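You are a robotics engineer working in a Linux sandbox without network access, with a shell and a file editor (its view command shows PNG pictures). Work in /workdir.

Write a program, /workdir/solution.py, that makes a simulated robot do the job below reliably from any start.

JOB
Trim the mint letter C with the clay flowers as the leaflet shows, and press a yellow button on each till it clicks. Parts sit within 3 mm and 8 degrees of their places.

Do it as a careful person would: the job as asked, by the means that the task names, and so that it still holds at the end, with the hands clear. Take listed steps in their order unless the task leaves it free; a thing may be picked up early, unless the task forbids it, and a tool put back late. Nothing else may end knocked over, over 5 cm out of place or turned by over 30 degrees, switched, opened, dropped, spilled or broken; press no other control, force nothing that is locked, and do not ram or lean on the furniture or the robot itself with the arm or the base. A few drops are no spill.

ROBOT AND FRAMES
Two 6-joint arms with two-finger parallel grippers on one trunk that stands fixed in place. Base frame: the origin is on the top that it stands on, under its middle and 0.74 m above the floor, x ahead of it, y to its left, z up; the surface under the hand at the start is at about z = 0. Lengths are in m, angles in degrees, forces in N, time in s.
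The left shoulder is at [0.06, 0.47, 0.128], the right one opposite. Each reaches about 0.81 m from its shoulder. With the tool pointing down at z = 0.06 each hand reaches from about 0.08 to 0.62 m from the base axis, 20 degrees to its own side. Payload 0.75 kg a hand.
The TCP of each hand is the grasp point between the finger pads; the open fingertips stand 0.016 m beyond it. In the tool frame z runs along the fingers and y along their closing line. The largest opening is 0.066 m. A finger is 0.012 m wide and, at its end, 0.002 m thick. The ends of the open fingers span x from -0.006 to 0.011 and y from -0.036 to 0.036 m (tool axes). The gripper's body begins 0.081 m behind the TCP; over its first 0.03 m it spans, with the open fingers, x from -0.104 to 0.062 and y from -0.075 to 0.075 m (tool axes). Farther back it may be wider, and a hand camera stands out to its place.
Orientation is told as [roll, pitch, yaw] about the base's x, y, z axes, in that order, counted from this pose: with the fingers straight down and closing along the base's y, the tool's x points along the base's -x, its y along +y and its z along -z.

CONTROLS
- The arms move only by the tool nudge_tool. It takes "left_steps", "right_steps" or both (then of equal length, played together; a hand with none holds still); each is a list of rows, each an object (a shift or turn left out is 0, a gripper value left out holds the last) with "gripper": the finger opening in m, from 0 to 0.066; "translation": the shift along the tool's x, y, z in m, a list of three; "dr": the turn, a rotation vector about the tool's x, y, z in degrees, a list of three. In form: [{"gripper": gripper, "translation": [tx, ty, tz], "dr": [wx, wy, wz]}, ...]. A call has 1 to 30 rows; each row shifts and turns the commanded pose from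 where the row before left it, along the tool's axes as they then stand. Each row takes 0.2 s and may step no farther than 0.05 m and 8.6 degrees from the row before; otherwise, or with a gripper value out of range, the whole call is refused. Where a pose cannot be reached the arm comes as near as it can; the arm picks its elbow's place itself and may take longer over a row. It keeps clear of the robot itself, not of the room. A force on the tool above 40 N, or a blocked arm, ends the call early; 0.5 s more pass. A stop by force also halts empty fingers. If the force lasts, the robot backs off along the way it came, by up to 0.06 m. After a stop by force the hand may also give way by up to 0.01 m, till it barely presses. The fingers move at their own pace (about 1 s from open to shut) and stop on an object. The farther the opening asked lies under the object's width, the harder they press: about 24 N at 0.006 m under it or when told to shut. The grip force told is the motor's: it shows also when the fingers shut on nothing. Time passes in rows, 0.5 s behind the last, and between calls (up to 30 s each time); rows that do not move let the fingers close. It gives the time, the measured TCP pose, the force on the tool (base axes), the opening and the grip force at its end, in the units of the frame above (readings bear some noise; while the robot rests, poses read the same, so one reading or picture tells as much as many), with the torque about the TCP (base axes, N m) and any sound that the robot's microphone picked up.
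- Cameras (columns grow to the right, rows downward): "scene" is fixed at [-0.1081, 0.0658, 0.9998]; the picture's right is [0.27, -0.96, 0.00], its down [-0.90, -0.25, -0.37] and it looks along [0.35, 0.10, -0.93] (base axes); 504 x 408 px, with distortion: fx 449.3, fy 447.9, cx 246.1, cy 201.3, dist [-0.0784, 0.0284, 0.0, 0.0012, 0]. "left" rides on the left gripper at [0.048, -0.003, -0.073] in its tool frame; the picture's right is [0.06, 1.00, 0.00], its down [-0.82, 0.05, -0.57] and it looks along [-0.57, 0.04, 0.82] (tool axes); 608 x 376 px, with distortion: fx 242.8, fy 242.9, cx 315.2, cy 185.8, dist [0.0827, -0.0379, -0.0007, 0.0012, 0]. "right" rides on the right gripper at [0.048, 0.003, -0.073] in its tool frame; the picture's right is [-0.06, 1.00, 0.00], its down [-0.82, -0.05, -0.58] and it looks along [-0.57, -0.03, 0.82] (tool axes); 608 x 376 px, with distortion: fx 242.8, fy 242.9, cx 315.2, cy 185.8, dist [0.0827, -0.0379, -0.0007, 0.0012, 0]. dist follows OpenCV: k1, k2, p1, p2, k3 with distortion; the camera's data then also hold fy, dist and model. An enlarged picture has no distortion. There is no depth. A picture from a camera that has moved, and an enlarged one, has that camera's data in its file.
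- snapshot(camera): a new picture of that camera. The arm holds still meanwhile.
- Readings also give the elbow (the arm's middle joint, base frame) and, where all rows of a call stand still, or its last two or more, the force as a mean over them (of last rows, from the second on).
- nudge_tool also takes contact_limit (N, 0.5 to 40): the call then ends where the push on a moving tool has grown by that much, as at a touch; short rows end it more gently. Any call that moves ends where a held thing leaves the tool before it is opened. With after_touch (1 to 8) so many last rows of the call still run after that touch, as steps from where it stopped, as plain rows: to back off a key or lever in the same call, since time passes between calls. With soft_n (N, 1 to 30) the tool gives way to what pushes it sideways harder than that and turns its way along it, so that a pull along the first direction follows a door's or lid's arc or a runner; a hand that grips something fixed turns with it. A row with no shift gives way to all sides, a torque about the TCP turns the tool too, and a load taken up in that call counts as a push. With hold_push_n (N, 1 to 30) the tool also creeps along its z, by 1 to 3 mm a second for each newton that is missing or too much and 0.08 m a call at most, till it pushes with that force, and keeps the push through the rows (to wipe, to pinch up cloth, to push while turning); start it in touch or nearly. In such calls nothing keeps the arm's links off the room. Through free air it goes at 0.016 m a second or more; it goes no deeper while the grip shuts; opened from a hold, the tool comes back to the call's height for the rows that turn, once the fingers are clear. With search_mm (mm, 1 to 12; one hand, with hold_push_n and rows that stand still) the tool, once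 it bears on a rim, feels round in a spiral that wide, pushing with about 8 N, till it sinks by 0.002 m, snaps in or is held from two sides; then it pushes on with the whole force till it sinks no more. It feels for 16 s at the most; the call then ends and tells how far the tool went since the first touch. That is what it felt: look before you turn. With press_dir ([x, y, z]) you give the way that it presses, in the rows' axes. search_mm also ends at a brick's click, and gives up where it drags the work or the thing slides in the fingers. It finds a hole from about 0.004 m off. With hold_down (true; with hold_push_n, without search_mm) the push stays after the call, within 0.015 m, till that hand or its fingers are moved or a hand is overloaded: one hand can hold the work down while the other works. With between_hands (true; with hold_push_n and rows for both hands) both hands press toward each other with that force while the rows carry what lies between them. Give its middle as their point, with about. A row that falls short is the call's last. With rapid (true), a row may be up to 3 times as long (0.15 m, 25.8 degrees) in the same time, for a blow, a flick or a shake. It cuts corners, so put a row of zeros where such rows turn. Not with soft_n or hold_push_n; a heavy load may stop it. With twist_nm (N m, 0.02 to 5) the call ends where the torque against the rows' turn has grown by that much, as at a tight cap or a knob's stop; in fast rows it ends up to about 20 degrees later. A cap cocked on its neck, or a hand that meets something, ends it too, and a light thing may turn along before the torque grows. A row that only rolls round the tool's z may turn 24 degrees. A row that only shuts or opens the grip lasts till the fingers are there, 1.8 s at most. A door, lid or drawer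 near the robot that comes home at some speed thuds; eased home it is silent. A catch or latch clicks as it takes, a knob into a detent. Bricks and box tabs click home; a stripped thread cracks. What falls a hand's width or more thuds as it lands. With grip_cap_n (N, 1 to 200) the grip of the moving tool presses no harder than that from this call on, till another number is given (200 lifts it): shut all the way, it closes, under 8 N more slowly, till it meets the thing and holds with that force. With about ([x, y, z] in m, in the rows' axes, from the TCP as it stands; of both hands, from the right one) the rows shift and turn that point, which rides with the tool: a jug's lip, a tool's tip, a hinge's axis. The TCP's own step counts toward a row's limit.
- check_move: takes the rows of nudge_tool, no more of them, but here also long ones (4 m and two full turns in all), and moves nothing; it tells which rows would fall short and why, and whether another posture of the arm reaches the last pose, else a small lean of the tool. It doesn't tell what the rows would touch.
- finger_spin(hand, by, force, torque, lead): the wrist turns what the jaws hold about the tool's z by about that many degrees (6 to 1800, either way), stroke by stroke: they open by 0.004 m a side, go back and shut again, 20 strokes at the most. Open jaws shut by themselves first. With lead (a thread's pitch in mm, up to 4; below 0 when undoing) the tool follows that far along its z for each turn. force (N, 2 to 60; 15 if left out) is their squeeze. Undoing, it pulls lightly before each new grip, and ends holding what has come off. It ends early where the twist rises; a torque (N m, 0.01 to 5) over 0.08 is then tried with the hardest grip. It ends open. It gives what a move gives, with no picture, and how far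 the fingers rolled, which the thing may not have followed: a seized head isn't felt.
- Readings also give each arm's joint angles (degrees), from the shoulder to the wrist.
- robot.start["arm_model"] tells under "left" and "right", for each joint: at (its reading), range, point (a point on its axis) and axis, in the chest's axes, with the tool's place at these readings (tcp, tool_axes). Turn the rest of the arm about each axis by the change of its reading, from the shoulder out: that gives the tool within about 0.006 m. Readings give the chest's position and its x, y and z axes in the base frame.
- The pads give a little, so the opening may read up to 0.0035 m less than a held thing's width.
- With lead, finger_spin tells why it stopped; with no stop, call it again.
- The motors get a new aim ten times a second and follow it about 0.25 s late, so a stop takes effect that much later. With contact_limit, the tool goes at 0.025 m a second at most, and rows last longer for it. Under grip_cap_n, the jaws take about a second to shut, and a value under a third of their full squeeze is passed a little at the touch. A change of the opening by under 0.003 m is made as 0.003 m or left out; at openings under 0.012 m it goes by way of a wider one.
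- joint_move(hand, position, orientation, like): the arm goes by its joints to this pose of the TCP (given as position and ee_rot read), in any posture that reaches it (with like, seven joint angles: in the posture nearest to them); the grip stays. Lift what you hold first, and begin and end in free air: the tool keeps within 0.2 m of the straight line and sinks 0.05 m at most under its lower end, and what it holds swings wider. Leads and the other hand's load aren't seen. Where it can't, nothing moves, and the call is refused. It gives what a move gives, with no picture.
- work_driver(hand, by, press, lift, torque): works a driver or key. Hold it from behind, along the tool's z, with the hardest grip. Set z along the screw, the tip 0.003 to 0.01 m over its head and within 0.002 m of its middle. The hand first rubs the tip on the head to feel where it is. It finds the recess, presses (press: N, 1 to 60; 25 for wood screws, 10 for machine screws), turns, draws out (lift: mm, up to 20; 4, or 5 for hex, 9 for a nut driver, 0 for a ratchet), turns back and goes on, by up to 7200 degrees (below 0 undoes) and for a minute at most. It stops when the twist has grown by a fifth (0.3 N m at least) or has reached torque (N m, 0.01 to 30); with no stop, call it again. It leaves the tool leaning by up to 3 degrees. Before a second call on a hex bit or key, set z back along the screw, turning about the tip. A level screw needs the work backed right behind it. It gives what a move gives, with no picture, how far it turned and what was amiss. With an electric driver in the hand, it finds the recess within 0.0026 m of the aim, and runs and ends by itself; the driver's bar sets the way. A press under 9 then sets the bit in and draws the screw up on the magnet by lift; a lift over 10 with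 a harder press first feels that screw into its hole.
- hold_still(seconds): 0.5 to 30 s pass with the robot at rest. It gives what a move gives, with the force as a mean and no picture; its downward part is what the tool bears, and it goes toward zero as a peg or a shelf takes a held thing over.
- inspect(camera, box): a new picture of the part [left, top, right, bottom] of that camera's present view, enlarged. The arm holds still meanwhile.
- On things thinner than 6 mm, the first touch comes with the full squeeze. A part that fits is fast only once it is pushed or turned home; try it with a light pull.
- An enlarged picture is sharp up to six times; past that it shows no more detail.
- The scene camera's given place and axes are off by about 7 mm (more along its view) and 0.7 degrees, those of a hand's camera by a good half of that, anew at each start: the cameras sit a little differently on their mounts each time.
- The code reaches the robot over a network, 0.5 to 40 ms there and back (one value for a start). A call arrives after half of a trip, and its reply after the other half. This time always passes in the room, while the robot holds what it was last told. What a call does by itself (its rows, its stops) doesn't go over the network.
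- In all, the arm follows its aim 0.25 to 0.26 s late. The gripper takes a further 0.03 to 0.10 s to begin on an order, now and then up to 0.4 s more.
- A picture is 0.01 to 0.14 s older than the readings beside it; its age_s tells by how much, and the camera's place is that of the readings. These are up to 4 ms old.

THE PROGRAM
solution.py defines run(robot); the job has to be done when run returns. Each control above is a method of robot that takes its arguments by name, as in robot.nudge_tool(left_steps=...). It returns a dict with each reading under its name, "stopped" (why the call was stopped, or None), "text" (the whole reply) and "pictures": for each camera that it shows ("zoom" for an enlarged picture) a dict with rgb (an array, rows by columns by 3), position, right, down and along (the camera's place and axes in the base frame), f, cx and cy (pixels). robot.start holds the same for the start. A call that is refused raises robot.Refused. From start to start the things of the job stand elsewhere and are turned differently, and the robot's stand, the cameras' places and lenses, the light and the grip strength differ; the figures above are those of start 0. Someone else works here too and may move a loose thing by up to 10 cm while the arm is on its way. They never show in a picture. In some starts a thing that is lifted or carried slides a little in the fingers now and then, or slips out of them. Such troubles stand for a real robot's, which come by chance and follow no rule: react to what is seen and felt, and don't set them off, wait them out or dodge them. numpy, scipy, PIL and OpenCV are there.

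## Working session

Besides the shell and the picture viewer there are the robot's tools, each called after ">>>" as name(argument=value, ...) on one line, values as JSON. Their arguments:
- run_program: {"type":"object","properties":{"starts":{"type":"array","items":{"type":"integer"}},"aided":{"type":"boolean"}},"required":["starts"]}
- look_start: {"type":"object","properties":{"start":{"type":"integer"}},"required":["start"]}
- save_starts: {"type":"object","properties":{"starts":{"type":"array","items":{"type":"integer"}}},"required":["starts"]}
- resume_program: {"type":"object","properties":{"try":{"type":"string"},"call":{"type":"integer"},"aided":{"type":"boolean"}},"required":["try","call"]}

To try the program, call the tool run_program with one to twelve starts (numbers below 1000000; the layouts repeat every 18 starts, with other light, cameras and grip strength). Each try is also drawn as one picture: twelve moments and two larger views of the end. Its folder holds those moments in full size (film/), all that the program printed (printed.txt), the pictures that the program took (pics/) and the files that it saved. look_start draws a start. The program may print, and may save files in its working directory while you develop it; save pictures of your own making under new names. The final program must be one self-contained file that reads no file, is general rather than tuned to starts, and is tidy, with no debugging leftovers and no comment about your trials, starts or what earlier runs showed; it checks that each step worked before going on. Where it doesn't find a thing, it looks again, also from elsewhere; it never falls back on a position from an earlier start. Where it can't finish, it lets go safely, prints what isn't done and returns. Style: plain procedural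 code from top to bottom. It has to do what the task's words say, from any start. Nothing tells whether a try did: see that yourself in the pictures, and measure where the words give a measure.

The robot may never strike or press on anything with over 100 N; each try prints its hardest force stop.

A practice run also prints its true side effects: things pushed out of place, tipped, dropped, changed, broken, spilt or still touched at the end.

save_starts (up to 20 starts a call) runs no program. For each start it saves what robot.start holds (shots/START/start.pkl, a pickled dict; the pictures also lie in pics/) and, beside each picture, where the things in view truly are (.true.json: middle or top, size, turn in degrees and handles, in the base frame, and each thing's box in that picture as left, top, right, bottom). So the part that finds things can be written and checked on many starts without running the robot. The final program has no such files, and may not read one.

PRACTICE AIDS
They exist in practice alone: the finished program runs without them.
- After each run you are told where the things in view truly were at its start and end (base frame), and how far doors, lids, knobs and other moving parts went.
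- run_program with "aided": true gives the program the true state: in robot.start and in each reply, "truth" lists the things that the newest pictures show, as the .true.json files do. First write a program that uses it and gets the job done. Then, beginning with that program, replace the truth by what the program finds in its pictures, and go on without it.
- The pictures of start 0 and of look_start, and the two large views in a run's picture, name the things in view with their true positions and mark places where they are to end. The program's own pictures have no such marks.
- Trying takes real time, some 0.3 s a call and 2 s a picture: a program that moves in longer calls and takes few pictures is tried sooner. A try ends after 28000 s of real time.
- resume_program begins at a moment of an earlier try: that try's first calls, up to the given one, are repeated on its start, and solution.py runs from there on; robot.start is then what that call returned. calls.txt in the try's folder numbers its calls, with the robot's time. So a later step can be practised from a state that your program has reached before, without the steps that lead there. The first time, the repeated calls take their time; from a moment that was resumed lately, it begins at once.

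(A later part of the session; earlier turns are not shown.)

```bash
cd /workdir && ls && wc -l src/*.py && cat build.sh tail.py && cat src/a_geo.py src/b_see.py
```

```text
build.sh
c1.py
cal1.py
cal2.py
cal3.pkl
cal3.py
cal4.py
dev.py
f1.py
f2.py
f3.py
f4.py
f5.py
j1.py
j2.py
k1.py
k2.py
k3.py
k4.py
kin0.py
l1.py
last.sh
letter0.pkl
letter1.pkl
lib0.py
m1.py
m2.py
mont.py
old
orbit.pkl
pic.py
pics
q.py
recs.pkl
runs
s1.py
s2.py
shots
solution.py
src
start0
t1.py
t2.py
t3.py
t4.py
t5.py
tail.py
v
vis0.py
  165 src/a_geo.py
  120 src/b_see.py
  171 src/c_arm.py
  274 src/d_find.py
  233 src/e_plan.py
  167 src/f_act.py
  115 src/g_run.py
   46 src/z_log.py
 1291 total
#!/bin/bash
# usage: build.sh [run_dir call]
cd /workdir
if [ -n "$1" ]; then R="RESUME=('$1',$2)"; else R="RESUME=()"; fi
(cat src/*.py; echo "$R"; cat tail.py) > solution.py; python3 -m pyflakes solution.py 2>/dev/null | head; python3 -c "import ast;ast.parse(open('/workdir/solution.py').read())"

_run=run
def run(robot):
    global ROBOT
    ROBOT=robot=robot if isinstance(robot,Rec) else Rec(robot,*RESUME)
    try: _run(robot)
    except Exception: print(_tb.format_exc()[-700:])
    robot.save(); save_dbg()
"""Trims the mint letter C with the clay flowers as the leaflet shows and presses a button onto each.

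Things are located by fitting their outlines to the hand cameras' pictures. Every fit also corrects a model of
the arms' joint errors, and the last millimetres of each move are steered by sight. Lengths are in m and angles
in radians. A hand's pose is that of the point between its fingertips.
"""
import cv2
import numpy as np
from scipy.ndimage import gaussian_filter1d
from scipy.spatial.transform import Rotation

# The leaflet's design, in the order of its steps: peg (counted from the C's upper end), size and colour.
# Every flower has a petal pointing the way that the C opens.
DESIGN = [(4, "large", "pink"), (2, "large", "purple"), (0, "large", "white"),
          (5, "small", "purple"), (3, "small", "white"), (1, "small", "pink")]
BUTTONS = [(peg, "button", "yellow") for peg in range(6)]

WIDTH = {"large": 0.049, "small": 0.034, "button": 0.016}
FLOWER_HEIGHT = 0.009
BUTTON_HEIGHT = 0.0127
LETTER_HEIGHT, LETTER_BEVEL = 0.032, 0.0012
PEG_HEIGHT = 0.016
STROKE = 0.026
LEAFLET_WIDTH, LEAFLET_DEPTH, LEAFLET_HEIGHT, LEAFLET_LEAN = 0.42, 0.193, 0.265, np.radians(27)

HANDS = ("left", "right")
OPEN = 0.066
TRAVEL_HEIGHT = 0.07
UP = np.array([0.0, 0.0, 1.0])
POINTING_DOWN = np.diag([-1.0, 1.0, -1.0])
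inv = np.linalg.inv
norm = np.linalg.norm


# ---- Geometry ----

def turn(vector):
    return cv2.Rodrigues(np.asarray(vector, float))[0]


def turn_of(matrix):
    return Rotation.from_matrix(matrix).as_rotvec()


def frame(rotation=None, origin=(0, 0, 0)):
    pose = np.eye(4)
    pose[:3, :3] = np.eye(3) if rotation is None else rotation
    pose[:3, 3] = origin
    return pose


def upright(origin, yaw=0.0):
    return frame(turn(UP * yaw), origin)


def yaw_of(pose):
    return np.arctan2(pose[1, 0], pose[0, 0])


def tilt_of(pose):
    return np.arccos(np.clip(pose[2, 2], -1, 1))


def raised(pose, by):
    return frame(None, UP * by) @ pose


def nudge(shift):
    """The change of pose given by three lengths and a rotation vector."""
    return frame(turn(shift[3:]), shift[:3])


def spread_of(lengths, degrees):
    """The covariance of such a change."""
    return np.diag(np.r_[np.broadcast_to(lengths, 3), np.radians(np.broadcast_to(degrees, 3))] ** 2)


def apply(pose, points):
    return np.asarray(points) @ pose[:3, :3].T + pose[:3, 3]


def squared_up(axes):
    u, _, v = np.linalg.svd(np.array(axes, float).T)
    return u @ v


def wrap(angle, period=2 * np.pi):
    return (angle + period / 2) % period - period / 2


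def pose_error(goal, pose):
    return np.r_[goal[:3, 3] - pose[:3, 3], turn_of(goal[:3, :3] @ pose[:3, :3].T)]


# ---- Shapes: edge curves that run anticlockwise round a thing ----

def arc(radius, height, angles):
    return np.c_[radius * np.cos(angles), radius * np.sin(angles), np.full(len(angles), height)]


def circle(radius, height, count):
    return arc(radius, height, np.arange(count) * 2 * np.pi / count)


def shape_of(curves, rounding=0.0, convex=False):
    """With rounding, a curve is the middle line of a round edge of that radius."""
    tangents = np.vstack([np.gradient(curve, axis=0) for curve in curves])
    return {"points": np.vstack(curves), "tangents": tangents / norm(tangents, axis=1)[:, None], "convex": convex,
            "rounding": np.repeat(np.broadcast_to(rounding, len(curves)), [len(curve) for curve in curves])}


def letter_spine(count):
    """Evenly spaced points on the middle line of the C's top face. It opens toward +x."""
    angles = np.radians(np.linspace(48, 312, 2000))
    line = arc(1, 0, angles) * [0.054, 0.072, 0] + [0.0089, 0, 0]
    length = np.r_[0, np.cumsum(norm(np.diff(line, axis=0), axis=1))]
    return np.array([np.interp(np.linspace(0, length[-1], count), length, column) for column in line.T]).T


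def letter_shape():
    spine = letter_spine(90)
    outward = (spine - [0.0089, 0, 0]) / np.array([0.054, 0.072, 1]) ** 2
    outward /= norm(outward, axis=1)[:, None]
    ends = []
    for centre, side in ((spine[-1], outward[-1]), (spine[0], -outward[0])):
        angles = np.arctan2(side[1], side[0]) + np.linspace(0.15, np.pi - 0.15, 26)
        sixteen_sided = STROKE * np.cos(np.pi / 16) / np.cos(wrap(angles - np.pi / 16, np.pi / 8))
        ends.append(centre + arc(sixteen_sided, 0, angles))
    curves = [spine + STROKE * outward, ends[0], (spine - STROKE * outward)[::-2], ends[1]]
    return shape_of([curve - LETTER_BEVEL * UP for curve in curves])


def flower_shape(radius, tip_radius):
    rounding = 0.0038
    tip = arc(tip_radius - rounding, FLOWER_HEIGHT / 2, np.radians(np.linspace(-54, 54, 7))) + [radius - tip_radius, 0, 0]
    petals = [tip @ turn(UP * k * np.pi / 6).T for k in range(12)]
    return shape_of(petals + [circle(0.0034, FLOWER_HEIGHT, 12)[::-1]], [rounding] * 12 + [0])


def body_of(kind):
    """Points that span a part."""
    heights = (0, BUTTON_HEIGHT - 0.002) if kind == "button" else (0.003, 0.006)
    return np.vstack([circle(WIDTH[kind] / 2 + 0.0005, height, 16) for height in heights])


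def finger_corners(opening, side):
    """The line round a fingertip as its camera sees it: down the outer edge, along the end, up the inner edge."""
    corners = np.array([[0.0096, 0.0133, -0.025], [0.0051, 0.0011, 0], [0.0051, -0.0001, 0],
                        [-0.0051, -0.0001, 0.0002], [-0.0107, 0.0014, -0.015]])
    return (corners + [0, opening / 2, 0]) * [1, side, 1]


def finger_shape(opening):
    curves = []
    for side in (1, -1):
        corners = finger_corners(opening, side)
        curves += [np.linspace(corners[k], corners[k + 1], 12)[1:-1][::side] for k in (0, 2, 3)]
    return shape_of(curves)


SPINE = letter_spine(41)
PEGS = letter_spine(6)
SHAPES = {"letter": letter_shape(), "large": flower_shape(0.0251, 0.0051), "small": flower_shape(0.0176, 0.004),
          "button": shape_of([circle(0.0079, 0, 48), circle(0.0079, 0.0092, 48), circle(0.0058, BUTTON_HEIGHT, 48)],
                             convex=True)}


# ---- Pictures ----

# For each colour: log(red / green) and log(blue / green), and the mix of channels that sets it off best.
COLOURS = {"white": ((0.05, -0.03), (1, -1, 1)), "mint": ((-0.30, -0.20), (0, 1, 0)),
           "pink": ((0.40, 0.12), (2, -2, 0)), "purple": ((0.28, 0.44), (0, -1.5, 1.5)),
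           "yellow": ((0.15, -0.85), (0.5, 0.5, -1))}


def view_of(picture):
    rgb = picture["rgb"].astype(np.float32)
    tint = np.log((rgb[..., [0, 2]] + 4) / (rgb[..., [1]] + 4))
    nearest = np.argmin([((tint - np.float32(own)) ** 2).sum(2) for own, _ in COLOURS.values()], 0)
    return {"rgb": rgb, "colour": np.where(rgb.max(2) > 45, nearest, -1), "clear": np.ones(rgb.shape[:2], np.uint8),
            "focus": np.array([picture["f"], picture.get("fy", picture["f"])]),
            "centre": np.array([picture["cx"], picture["cy"]]), "dist": picture.get("dist", [0] * 5),
            "camera": frame(squared_up([picture["right"], picture["down"], picture["along"]]), picture["position"])}


def shows(view, *colours):
    return np.isin(view["colour"], [list(COLOURS).index(colour) for colour in colours])


def project(view, points):
    """The pixels of points given in the camera's frame."""
    flat = points[..., :2] / np.maximum(points[..., 2:], 1e-3)
    square = np.minimum((flat ** 2).sum(-1, keepdims=True), 2.5)
    k1, k2, p1, p2, k3 = view["dist"]
    flat = flat * (1 + square * (k1 + square * (k2 + square * k3)) + 2 * (np.clip(flat, -2, 2) @ [p2, p1])[..., None])
    return np.clip((flat + square * [p2, p1]) * view["focus"] + view["centre"], -9e3, 9e3)


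def sample(image, pixels):
    return cv2.remap(image, pixels.astype(np.float32), None, cv2.INTER_LINEAR)


def sample_mask(mask, pixels):
    return cv2.remap(mask.astype(np.uint8), pixels.astype(np.float32), None, cv2.INTER_NEAREST) > 0


def hiding(view, *bodies):
    """The view without what lies behind these convex bodies, given as points in the camera's frame."""
    clear = view["clear"].copy()
    for points in bodies:
        hull = cv2.convexHull(np.round(project(view, points)).astype(np.int32))
        cv2.fillConvexPoly(clear, hull, 0)
        cv2.polylines(clear, [hull], True, 0, 4)
    return dict(view, clear=clear)


def outline(view, shape, pose):
    """A shape's visible edge points: their pixels, their outward normals and how far a nudge moves them outward."""
    tangents = shape["tangents"]
    bulge = np.cross(tangents, inv(pose)[:3, 3] - shape["points"])
    points = shape["points"] + bulge * (shape["rounding"] / norm(bulge, axis=1))[:, None]
    if shape["convex"]:
        hull = cv2.convexHull(project(view, apply(pose, points)).astype(np.float32), returnPoints=False)[:, 0]
        points, tangents = points[hull], tangents[hull]
    pixels = project(view, apply(pose, points))
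    slopes = np.stack([project(view, apply(pose, points + 1e-5 * axis)) - pixels for axis in np.eye(3)], 2) / 1e-5
    normals = np.einsum("nij,nj->ni", slopes, tangents) @ [[0, 1], [-1, 0]]
    normals /= norm(normals, axis=1)[:, None] + 1e-9
    if shape["convex"]:
        normals *= np.sign(((pixels - pixels.mean(0)) * normals).sum(1))[:, None]
    pull = np.einsum("ni,nij->nj", normals, slopes)
    clear = sample_mask(view["clear"], np.stack([pixels - 3 * normals, pixels + 3 * normals])).all(0)
    return pixels[clear], normals[clear], np.hstack([pull, np.cross(points, pull)])[clear]


def edge_layers(view, colour):
    """The image whose fall marks an edge of this colour, and the pixels that may lie inside and outside it."""
    clear = view["clear"] > 0
    if colour == "dark":
        return -3 * view["rgb"].max(2), view["rgb"].max(2) < 90, clear
    outside = shows(view, "mint", "white") | (view["colour"] < 0) if colour == "mint" else clear
    return view["rgb"] @ np.float32(COLOURS[colour][1]), shows(view, colour) & clear, outside & clear


def edge_offsets(layers, pixels, normals, reach):
    """How far along each normal the picture's edge lies, within reach; NaN where there is none."""
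    steps = np.arange(-reach.max() - 4, reach.max() + 4, 0.5)
    lines = pixels[:, None] + steps[:, None] * normals[:, None]
    contrast, inside, outside = layers
    fall = -gaussian_filter1d(sample(contrast, lines), 1.8, axis=1, order=1)
    fits = np.roll(sample_mask(inside, lines), 4, 1) & np.roll(sample_mask(outside, lines), -4, 1)
    peak = fits & (fall > 2) & (fall >= np.roll(fall, 1, 1)) & (fall > np.roll(fall, -1, 1))
    score = np.where(peak & (np.abs(steps) <= reach[:, None]), fall / (1 + (steps / reach[:, None]) ** 2), 0)
    best, row = np.clip(score.argmax(1), 1, len(steps) - 2), np.arange(len(pixels))
    before, at, after = (fall[row, best + k] for k in (-1, 0, 1))
    offsets = steps[best] + 0.25 * (before - after) / np.minimum(before - 2 * at + after, -1e-6)
    return np.where(score.max(1) > 0, offsets, np.nan)


def fit(view, shape, colour, guess, spread, reach, starts=(np.zeros(6),)):
    """Fits a shape's pose in the camera's frame to the edges within reach, from each of the nudges in starts.

    The guess has the covariance spread. The result tells what share of the visible outline agrees.
    """
    layers, results = edge_layers(view, colour), []
    for shift in starts:
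        left, agreeing = spread, np.zeros(1, bool)
        for distance in reach * 0.65 ** np.arange(9):
            pixels, normals, pull = outline(view, shape, guess @ nudge(shift))
            if len(pixels) < 12:
                agreeing = np.zeros(1, bool)
                break
            per_mm = norm(pull[:, :3], axis=1) / 1000
            span = np.clip(distance * 1000 * per_mm, 1.5 + 0.5 * per_mm, 60)
            offsets = edge_offsets(layers, pixels, normals, span)
            agreeing, found = np.abs(offsets) < 0.6 + 0.3 * per_mm, np.isfinite(offsets)
            wanted = np.nan_to_num(offsets) + pull @ shift
            for _ in range(4):
                weight = found / (1 + ((wanted - pull @ shift) / (0.3 * span)) ** 2)
                weight *= min(1, 30 / max(found.sum(), 1)) / (0.2 ** 2 + (0.06 * per_mm) ** 2)
                left = inv(inv(spread) + pull.T @ (pull * weight[:, None]))
                shift = left @ (pull.T @ (weight * wanted))
        results.append({"pose": guess @ nudge(shift), "shift": shift, "spread": left,
                        "count": agreeing.sum(), "share": agreeing.mean()})
    return max(results, key=lambda result: result["share"] * result["count"])
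```

```bash
cd /workdir && cat src/c_arm.py src/d_find.py
```

```text
# ---- Arms ----

JOINTS = [0, 1, 3, 4, 5, 6]
FINGERTIPS = frame(None, (0.004, 0, 0.014))


def new_arm(robot, hand, faults):
    """faults holds the estimated errors of the six joint readings and the sag of shoulder and elbow."""
    start = robot.start
    model = start["arm_model"][hand]
    chest = frame(squared_up(start["chest axes"]), start["chest position"])
    axes = np.array(model["axis"])[JOINTS] @ chest[:3, :3].T
    arm = {"robot": robot, "hand": hand, "faults": faults, "zero": np.radians(model["at"])[JOINTS],
           "axes": axes / norm(axes, axis=1)[:, None], "points": apply(chest, np.array(model["point"])[JOINTS]),
           "tool": chest @ frame(squared_up(model["tool_axes"]), model["tcp"]) @ FINGERTIPS,
           "lag": np.zeros((2, 6)), "way": np.zeros(6, int), "aim": None, "held": None}
    arm["shoulder"] = arm["points"][1]
    take_readings(arm, start)
    arm["read mount"] = arm["mount"] = inv(arm["read pose"]) @ view_of(start["pictures"][hand])["camera"]
    return arm


def forward(arm, joints, faults=None):
    """The hand's pose and Jacobian at these joint readings: as it is read or, with faults, as it truly is."""
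    angles = joints - arm["zero"]
    if faults is not None:
        angles = angles + faults[:6]
        angles[1:3] += faults[6:] * np.sin([joints[1] + 0.2, joints[1] + joints[2]])
    pose, axes, points = np.eye(4), [], []
    for axis, point, angle in zip(arm["axes"], arm["points"], angles):
        axes.append(pose[:3, :3] @ axis)
        points.append(apply(pose, point))
        rotation = turn(axis * angle)
        pose = pose @ frame(rotation, point - rotation @ point)
    pose = pose @ arm["tool"]
    return pose, np.hstack([np.cross(axes, pose[:3, 3] - points), axes]).T


def inverse(arm, goal, joints, faults=None):
    for _ in range(30):
        pose, jacobian = forward(arm, joints, faults)
        error = pose_error(goal, pose)
        if norm(error) < 2e-5:
            break
        step = np.linalg.solve(jacobian.T @ jacobian + 1e-6 * np.eye(6), jacobian.T @ error)
        joints = joints + step / max(1, np.abs(step).max() / 0.3)
    return joints


def hand_of(arm):
    return forward(arm, arm["joints"], arm["faults"])[0]


def take_readings(arm, reply):
    hand = arm["hand"]
    rotation = Rotation.from_euler("xyz", reply[hand + "_ee_rot"], degrees=True).as_matrix()
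    arm["read pose"] = frame(rotation @ POINTING_DOWN, reply[hand + "_position"]) @ FINGERTIPS
    arm["joints"] = inverse(arm, arm["read pose"], np.radians(reply[hand + "_joint angles"])[JOINTS])
    arm["opening"], arm["gripping"] = reply[hand + "_gripper_width"], reply[hand + "_grip_force"] > 6
    return reply


def command(arm, rows, **options):
    return take_readings(arm, arm["robot"].nudge_tool(**{arm["hand"] + "_steps": rows}, **options))


def reset_aim(arm):
    """Commands the pose that the arm has, so that the commanded pose is known."""
    aim = forward(arm, arm["joints"] + usual_lag(arm, arm["joints"]).mean(0))[0]
    tool = aim @ inv(FINGERTIPS)
    orientation = Rotation.from_matrix(tool[:3, :3] @ POINTING_DOWN).as_euler("xyz", degrees=True)
    take_readings(arm, arm["robot"].joint_move(hand=arm["hand"], position=tool[:3, 3].tolist(),
                                               orientation=orientation.tolist(),
                                               like=np.insert(np.degrees(arm["joints"]), 2, 0).tolist()))
    arm["aim"] = aim


def usual_lag(arm, joints):
    """How far each joint's aim has to lead it, for falling and for rising angles."""
    reach = norm((forward(arm, joints)[0][:3, 3] - arm["shoulder"])[:2])
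    return np.radians([[-0.1, -0.6 - 3.5 * reach, -0.6, -0.1, -0.2, -0.15],
                       [0.13, 0.15 - 0.9 * reach, -0.05, 0.07, 0.2, 0.2]])


def send(arm, aims, grip=None):
    """Takes the commanded pose through these poses."""
    rows = []
    for aim in aims:
        step = FINGERTIPS @ inv(arm["aim"]) @ aim @ inv(FINGERTIPS)
        parts = int(max(norm(step[:3, 3]) / 0.048, norm(turn_of(step[:3, :3])) / 0.148)) + 1
        part = turn_of(step[:3, :3]) / parts
        rows += [{"translation": (turn(-k * part) @ step[:3, 3] / parts).tolist(), "dr": np.degrees(part).tolist()}
                 for k in range(parts)]
        arm["aim"] = aim
    if grip is not None and not arm["held"]:
        rows[0]["gripper"] = float(min(grip, OPEN))
    for first in range(0, len(rows), 30):
        reply = command(arm, rows[first:first + 30])
        if reply["stopped"]:
            arm["aim"] = arm["read pose"] if "now the measured" in reply["stopped"] else None
            raise RuntimeError(f"the {arm['hand']} arm was stopped: {reply['stopped']}")
    return reply


def follow(arm, path, grip=None):
    """Takes the joints through these readings, each led by its lag in the way that it turns, and learns the lag."""
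    aims, last, way = [], arm["joints"], arm["way"]
    lead = inverse(arm, arm["aim"], last) - last
    moved = np.zeros(6, bool)
    for joints in path:
        turning = np.abs(joints - last) > np.radians(0.02)
        way = np.where(turning, joints > last, way)
        lead = np.where(turning, (usual_lag(arm, joints) + arm["lag"])[way, range(6)], lead)
        last = np.where(turning, joints, last)
        moved |= turning
        aims.append(forward(arm, joints + lead)[0])
    reply = send(arm, aims, grip)
    short = np.where(moved, path[-1] - arm["joints"], 0).clip(-0.01, 0.01)
    arm["lag"][way, range(6)] += 0.7 * short
    arm["lag"][1 - way, range(6)] += 0.2 * short
    arm["way"] = way
    dbg('short', arm['hand'], len(path), np.degrees(path[-1] - arm["joints"]), np.round(reply[arm['hand'] + '_force']), reply['text'].split('t: ')[0][:200], reply.get('heard', ''))
    return reply


def posture_of(arm, pose):
    """A hand pose as bearing and distance from the shoulder, height, wrist roll and two leans."""
    offset = pose[:2, 3] - arm["shoulder"][:2]
    bearing = np.arctan2(offset[1], offset[0])
    yaw, pitch, roll = Rotation.from_matrix(pose[:3, :3] @ POINTING_DOWN).as_euler("ZYX")
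    return np.array([bearing, norm(offset), pose[2, 3], wrap(yaw - bearing), pitch, roll])


def pose_of(arm, posture):
    bearing, distance, height, twist, pitch, roll = posture
    rotation = Rotation.from_euler("ZYX", [bearing + twist, pitch, roll]).as_matrix() @ POINTING_DOWN
    return frame(rotation, arc(distance, height, [bearing])[0] + arm["shoulder"] * [1, 1, 0])


def go(arm, goal, grip=None, pace=0.035):
    """Moves the hand to a pose, easing in and out, at most pace a row."""
    if arm["aim"] is None:
        reset_aim(arm)
    start = posture_of(arm, hand_of(arm))
    change = posture_of(arm, goal) - start
    size = max(norm(change[:3] * [start[1], 1, 1]) / pace, norm([change[0] + change[3], *change[4:]]) / 0.13,
               abs(change[3]) / 0.15, 1e-3)
    count = int(np.ceil(size + 2 * min(1, size ** 0.5)))
    ramp = np.minimum(np.minimum(np.arange(count) + 1, 0.5 * (count - np.arange(count)) ** 1.5), 2.5)
    path = [arm["joints"]]
    for share in np.cumsum(ramp) / ramp.sum():
        path.append(inverse(arm, pose_of(arm, start + share * change), path[-1], arm["faults"]))
    return follow(arm, path[1:], grip)


def steer(arm, shift):
    """Shifts the fingertips a little: up or down by the arm, sideways by the wrist alone, which sticks least."""
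    if arm["aim"] is None:
        reset_aim(arm)
    path = [arm["joints"]]
    for share in np.linspace(0, 1, 3 + int(abs(shift[2]) / 0.004))[1:]:
        joints = inverse(arm, raised(hand_of(arm), share * shift[2]), arm["joints"], arm["faults"])
        wrist = forward(arm, joints, arm["faults"])[1][[0, 1, 5], 3:]
        path.append(joints + np.r_[0, 0, 0, np.linalg.solve(wrist, share * np.r_[shift[:2], 0])])
    follow(arm, path[1:] + path[-1:])


def set_grip(arm, opening):
    command(arm, [{"gripper": float(min(opening, OPEN))}])


# ---- Locating things ----

CELL = 0.002
MAP_ORIGIN = np.array([-0.16, -0.6])
MAP = np.dstack(np.meshgrid(MAP_ORIGIN[0] + CELL * np.arange(460), MAP_ORIGIN[1] + CELL * np.arange(600)))
FAULT_DOUBT = np.radians([0.7, 1, 1, 2, 2.5, 3, 0.8, 0.8])
FAULT_DRIFT = np.radians([0.03, 0.04, 0.05, 0.12, 0.12, 0.15, 0, 0])
PETAL_STARTS = [np.radians([0, 0, 0, 0, 0, yaw]) for yaw in (0, -10, 10)]


def new_job(robot):
    """The state holds each arm's faults and the letter's x, y and yaw; doubt is its covariance."""
    state = np.zeros(19)
    return {"robot": robot, "state": state, "doubt": np.diag(np.r_[FAULT_DOUBT, FAULT_DOUBT, 1, 1, 1] ** 2),
            "arms": {hand: new_arm(robot, hand, state[8 * k:8 * k + 8]) for k, hand in enumerate(HANDS)},
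            "letter seen": False, "leaflet": None, "working": None, "loose": [], "placed": set()}


def letter_of(state):
    return upright([*state[16:18], LETTER_HEIGHT], state[18])


def seat_of(letter, kind, peg):
    """The pose in which a part is to end on its peg."""
    return letter @ upright(PEGS[peg] + UP * (FLOWER_HEIGHT if kind == "button" else 0))


def loosen_letter(job, length, degrees):
    job["doubt"][16:, 16:] += np.diag([length, length, np.radians(degrees)]) ** 2


def look(arm, around=None, size=0.0):
    """A picture from the hand's camera, with the fingers masked; enlarged if a point in its frame is given."""
    if around is None:
        picture = arm["robot"].snapshot(camera=arm["hand"])["pictures"][arm["hand"]]
    else:
        lens = view_of(arm["robot"].start["pictures"][arm["hand"]])
        half = size / 2 * lens["focus"][0] / around[2]
        middle = np.clip(project(lens, around), half, np.array(lens["clear"].shape[::-1]) - half)
        box = np.r_[middle - half, middle + half].astype(int).tolist()
        picture = arm["robot"].inspect(camera=arm["hand"], box=box)["pictures"]["zoom"]
    view = view_of(picture)
    arm["joints"] = inverse(arm, view["camera"] @ inv(arm["read mount"]), arm["joints"])
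    view = without_fingers(dict(view, arm=arm, joints=arm["joints"], opening=arm["opening"]))
    if around is None and arm["held"]:
        return hiding(view, apply(arm["held"]["pose"], body_of(arm["held"]["kind"])))
    return view


def close_look(arm, place, size=0.07):
    """An enlarged picture of a part that lies about at this place."""
    return look(arm, apply(inv(hand_of(arm) @ arm["mount"]), place + 0.005 * UP), size)


def without_fingers(view):
    bodies = []
    for side in (1, -1):
        outer, tip, near, far, inner = finger_corners(view["opening"], side)
        outer, inner, aside = tip + 2.1 * (outer - tip), far + 4.7 * (inner - far), np.array([0, 0.12 * side, 0])
        bodies += [[tip, near, far, inner, outer], [outer, inner, inner + aside, outer + aside]]
    view = dict(view, clear=np.ones_like(view["clear"]))
    return hiding(view, *[apply(inv(view["arm"]["mount"]), body) for body in bodies])


def camera_of(view, state=None):
    """Where the camera truly stood."""
    arm = view["arm"]
    faults = arm["faults"] if state is None else state[8 * HANDS.index(arm["hand"]):][:8]
    return forward(arm, view["joints"], faults)[0] @ arm["mount"]


def calibrate_mount(arm, views):
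    """Finds how the camera sits on the hand from the fingertips, which stay dark in all the views."""
    view = dict(views[0], rgb=np.percentile([v["rgb"] for v in views], 70, axis=0).astype(np.float32),
                clear=np.ones_like(views[0]["clear"]))
    starts = [np.array([x, 0, z, 0, 0, 0]) for x in (-0.004, 0.004) for z in (-0.005, 0.005)]
    found = fit(view, finger_shape(view["opening"]), "dark", inv(arm["read mount"]), spread_of(0.005, 0.2), 0.006, starts)
    if found["share"] > 0.8:
        arm["mount"] = inv(found["pose"])
    return found["share"] > 0.8


def observe(job, view, kind, colour, place_of, slack, reach, starts=(np.zeros(6),), least=25):
    """Fits a thing expected at place_of(state) and corrects the state by it, as in a Kalman filter.

    Returns the thing's pose, or None if the picture doesn't show it there.
    """
    state, first = job["state"], 8 * HANDS.index(view["arm"]["hand"])
    guess = inv(camera_of(view)) @ place_of(state)
    slopes = np.zeros((6, len(state)))
    for k in [*range(first, first + 8), 16, 17, 18]:
        changed = state + 1e-4 * np.eye(len(state))[k]
        slopes[:, k] = pose_error(inv(camera_of(view, changed) @ guess) @ place_of(changed), np.eye(4)) / 1e-4
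    doubt = job["doubt"].copy()
    doubt[first:first + 8, first:first + 8] += np.diag(FAULT_DRIFT ** 2)
    spread = slopes @ doubt @ slopes.T + slack
    found = fit(view, SHAPES[kind], colour, guess, spread, reach, starts)
    dbg('fit', kind, round(found['share'], 2), found['count'], round(found["shift"] @ inv(spread) @ found["shift"], 1))
    if found["share"] < 0.6 or found["count"] < least or found["shift"] @ inv(spread) @ found["shift"] > 40:
        return None
    gain = doubt @ slopes.T @ inv(spread)
    state += gain @ found["shift"]
    job["doubt"] = doubt - gain @ (spread - found["spread"]) @ gain.T
    return camera_of(view) @ found["pose"]


def overhead(view, height):
    """For each cell of the map, its pixel in the view and whether the view shows it."""
    points = apply(inv(camera_of(view)), np.dstack([MAP, np.full(MAP.shape[:2], height)]))
    pixels = project(view, points).astype(np.float32)
    return pixels, sample_mask(view["clear"], pixels) & (points[..., 2] > 0.02)


def best_match(image, template_at, yaws):
    """The score, place and yaw at which a template, a function of points in its own frame, suits the map best."""
    best = (-np.inf, None, None)
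    for yaw in yaws:
        template = template_at(yaw).astype(np.float32)
        half = len(template) // 2
        padded = cv2.copyMakeBorder(image.astype(np.float32), half, half, half, half, cv2.BORDER_CONSTANT)
        _, score, _, cell = cv2.minMaxLoc(cv2.matchTemplate(padded, template, cv2.TM_CCORR))
        if score > best[0]:
            best = (score, MAP_ORIGIN + CELL * np.array(cell), yaw)
    return best


def template_points(size, yaw):
    line = CELL * np.arange(-int(size / 2 / CELL), int(size / 2 / CELL) + 1)
    return np.dstack(np.meshgrid(line, line)) @ turn(UP * yaw)[:2, :2]


def beside_letter(points):
    """How far points in the letter's frame lie outside its outline."""
    return norm(points[..., None, :2] - SPINE[:, :2], axis=-1).min(-1) - STROKE


def without_placed(job, view, steps):
    letter = inv(camera_of(view)) @ letter_of(job["state"])
    return hiding(view, *[apply(seat_of(letter, kind, peg), body_of(kind)) for peg, kind, _ in steps])


def track_letter(job, view, least=25):
    """The letter's pose in a view that shows it about where it is expected."""
    return observe(job, without_placed(job, view, job["placed"]), "letter", "mint", letter_of,
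                   spread_of(0.0001, 0.1), 0.008, least=least)


def find_letter(job, view):
    """Searches a whole view for the letter."""
    pixels, seen = overhead(view, LETTER_HEIGHT)
    mint = sample_mask(shows(view, "mint"), pixels) & seen
    table = sample_mask(shows(view, "white") | (view["colour"] < 0), pixels) & seen
    paper = table & (sample(view["rgb"][..., 1].copy(), pixels) > 170)
    if mint.sum() * CELL ** 2 < 0.003:
        return None

    def template_at(yaw):
        gap = beside_letter(template_points(0.24, yaw))
        return np.where(gap < 0, 1, np.where(gap < 0.012, -0.5, 0))

    _, place, yaw = best_match(mint * 1.0 - table - paper * 0.5, template_at, np.radians(np.arange(0, 360, 6)))
    kept = job["state"].copy(), job["doubt"].copy()
    job["state"][16:] = *place, yaw
    loosen_letter(job, 0.1, 30)
    found = track_letter(job, view, 70)
    if found is None:
        job["state"][:], job["doubt"] = kept
    job["letter seen"] |= found is not None
    return found


def find_leaflet(job, views):
    """Finds the middle of the bright sheet's lower edge, with x pointing behind it."""
    total, count = 0, 1e-6
    for view in views:
        pixels, seen = overhead(view, 0.002)
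        paper = shows(view, "white") & (view["rgb"][..., 1] > 1.5 * np.median(view["rgb"][..., 1][view["clear"] > 0]))
        total, count = total + np.where(sample_mask(paper, pixels), 1, -1) * seen, count + seen

    def template_at(yaw):
        x, y = np.abs(template_points(0.5, yaw) - [0.012, 0]).transpose(2, 0, 1)
        sheet = (x < 0.012) & (y < LEAFLET_WIDTH / 2)
        before = (template_points(0.5, yaw)[..., 0] < 0.008) & (x < 0.036) & (y < LEAFLET_WIDTH / 2 + 0.03) & ~sheet
        return sheet / sheet.sum() - before / before.sum()

    score, place, yaw = best_match(total / count, template_at, np.radians(np.arange(-45, 46, 1.5)))
    if score > 0.7:
        job["leaflet"] = upright([*place, 0], yaw)
    return score


def leaflet_shadow(job, eye):
    """The part of the map that the leaflet hides from a point."""
    back = LEAFLET_HEIGHT * np.tan(LEAFLET_LEAN)
    corners = apply(job["leaflet"], [[x, side * (LEAFLET_WIDTH / 2 + 0.008), z] for side in (1, -1)
                                     for x, z in ((-0.004, 0), (back, LEAFLET_HEIGHT), (LEAFLET_DEPTH, 0))])
    shadow = eye[:2] + (corners - eye)[:, :2] * eye[2] / np.maximum(eye[2] - corners[:, 2:], 0.005)
    hull = cv2.convexHull(np.round((shadow - MAP_ORIGIN) / CELL).astype(np.int32))
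    return cv2.fillConvexPoly(np.zeros(MAP.shape[:2], np.uint8), hull, 1) > 0


def spot_parts(job, view):
    """The blobs in a view that look like loose flowers or buttons."""
    pixels, seen = overhead(view, 0.005)
    eye = camera_of(view)[:3, 3]
    seen &= ~leaflet_shadow(job, eye) & (norm(MAP - eye[:2], axis=2) < 2.2 * eye[2])
    if not seen.any():
        return []
    light = sample(view["rgb"][..., 2].copy(), pixels)
    ground = cv2.medianBlur(np.where(seen, light, np.median(light[seen])).astype(np.uint8), 51) * 1.0
    border = cv2.dilate((~seen).astype(np.uint8), np.ones((3, 3))) > 0
    letter, parts = letter_of(job["state"]), []
    for colour in ("white", "pink", "purple", "yellow"):
        mask = sample_mask(shows(view, colour), pixels) & seen
        if colour == "white":
            mask &= light > np.minimum(1.45 * ground, 0.5 * ground + 120) + 5
        mask = cv2.morphologyEx(mask.astype(np.uint8), cv2.MORPH_OPEN, np.ones((2, 2)), anchor=(0, 0))
        for contour in cv2.findContours(mask, cv2.RETR_EXTERNAL, cv2.CHAIN_APPROX_NONE)[0]:
            if len(contour) < 14:
                continue
            hull = cv2.convexHull(contour)
            cell, axes, _ = cv2.minAreaRect(hull)
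            width, length = CELL * (np.sort(axes) + 0.7)
            place, height = MAP_ORIGIN + CELL * np.array(cell), 0.0
            on_top = eye + (np.r_[place, 0.005] - eye) * (eye[2] - LETTER_HEIGHT - 0.005) / (eye[2] - 0.005)
            in_letter = apply(inv(letter), on_top)
            if beside_letter(in_letter) < 0:
                place, height, width = on_top[:2], LETTER_HEIGHT, width * (eye[2] - on_top[2]) / (eye[2] - 0.005)
            kind = "button" if colour == "yellow" else "large" if width > 0.0415 else "small"
            if any(own == colour and norm((in_letter - PEGS[peg])[:2]) < 0.02 for peg, _, own in job["placed"]):
                continue
            filled = cv2.fillConvexPoly(np.zeros_like(mask), hull, 1) > 0
            misfit = abs(np.log(width / WIDTH[kind])) + 1 - mask[filled].mean()
            cut = border[contour[:, 0, 1], contour[:, 0, 0]].mean() > 0.05
            if misfit < 0.45 and length < (2.4 if kind == "button" else 1.5) * WIDTH[kind]:
                parts.append({"kind": kind, "colour": colour, "place": np.r_[place, height],
                              "doubt": misfit + 0.3 * cut + norm(place - eye[:2]) / 2 + eye[2] / 2})
    return parts


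def note_parts(job, parts):
    """Adds spotted parts to those known; of two sightings of one part the surer one stays."""
    for part in parts:
        same = [known for known in job["loose"] if known["colour"] == part["colour"]
                and norm((known["place"] - part["place"])[:2]) < 0.015 + WIDTH[part["kind"]] / 2]
        if not same:
            job["loose"].append(part)
        elif part["doubt"] < same[0]["doubt"]:
            same[0].update(part)


def look_round(job, arm, place, within):
    """Notes anew the loose parts in view, and checks those near a place in enlarged pictures, which show colours better."""
    view = look(arm)
    track_letter(job, view)
    camera = camera_of(view)

    def plainly_seen(part):
        rim = project(view, apply(inv(camera), part["place"] + circle(0.03, 0.005, 12)))
        return norm((part["place"] - camera[:3, 3])[:2]) < camera[2, 3] and sample_mask(view["clear"], rim[None]).all()

    job["loose"] = [part for part in job["loose"] if not plainly_seen(part)]
    checked = []
    for part in spot_parts(job, view):
        if norm((part["place"] - place)[:2]) < within:
            checked += [closer for closer in spot_parts(job, close_look(arm, part["place"], 0.09))
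                        if norm((closer["place"] - part["place"])[:2]) < 0.02]
        else:
            note_parts(job, [part])
    note_parts(job, checked)
    dbg('round', [(p['kind'], p['colour'], np.round(p['place'] * 1e3).tolist()) for p in checked])
    return checked
```

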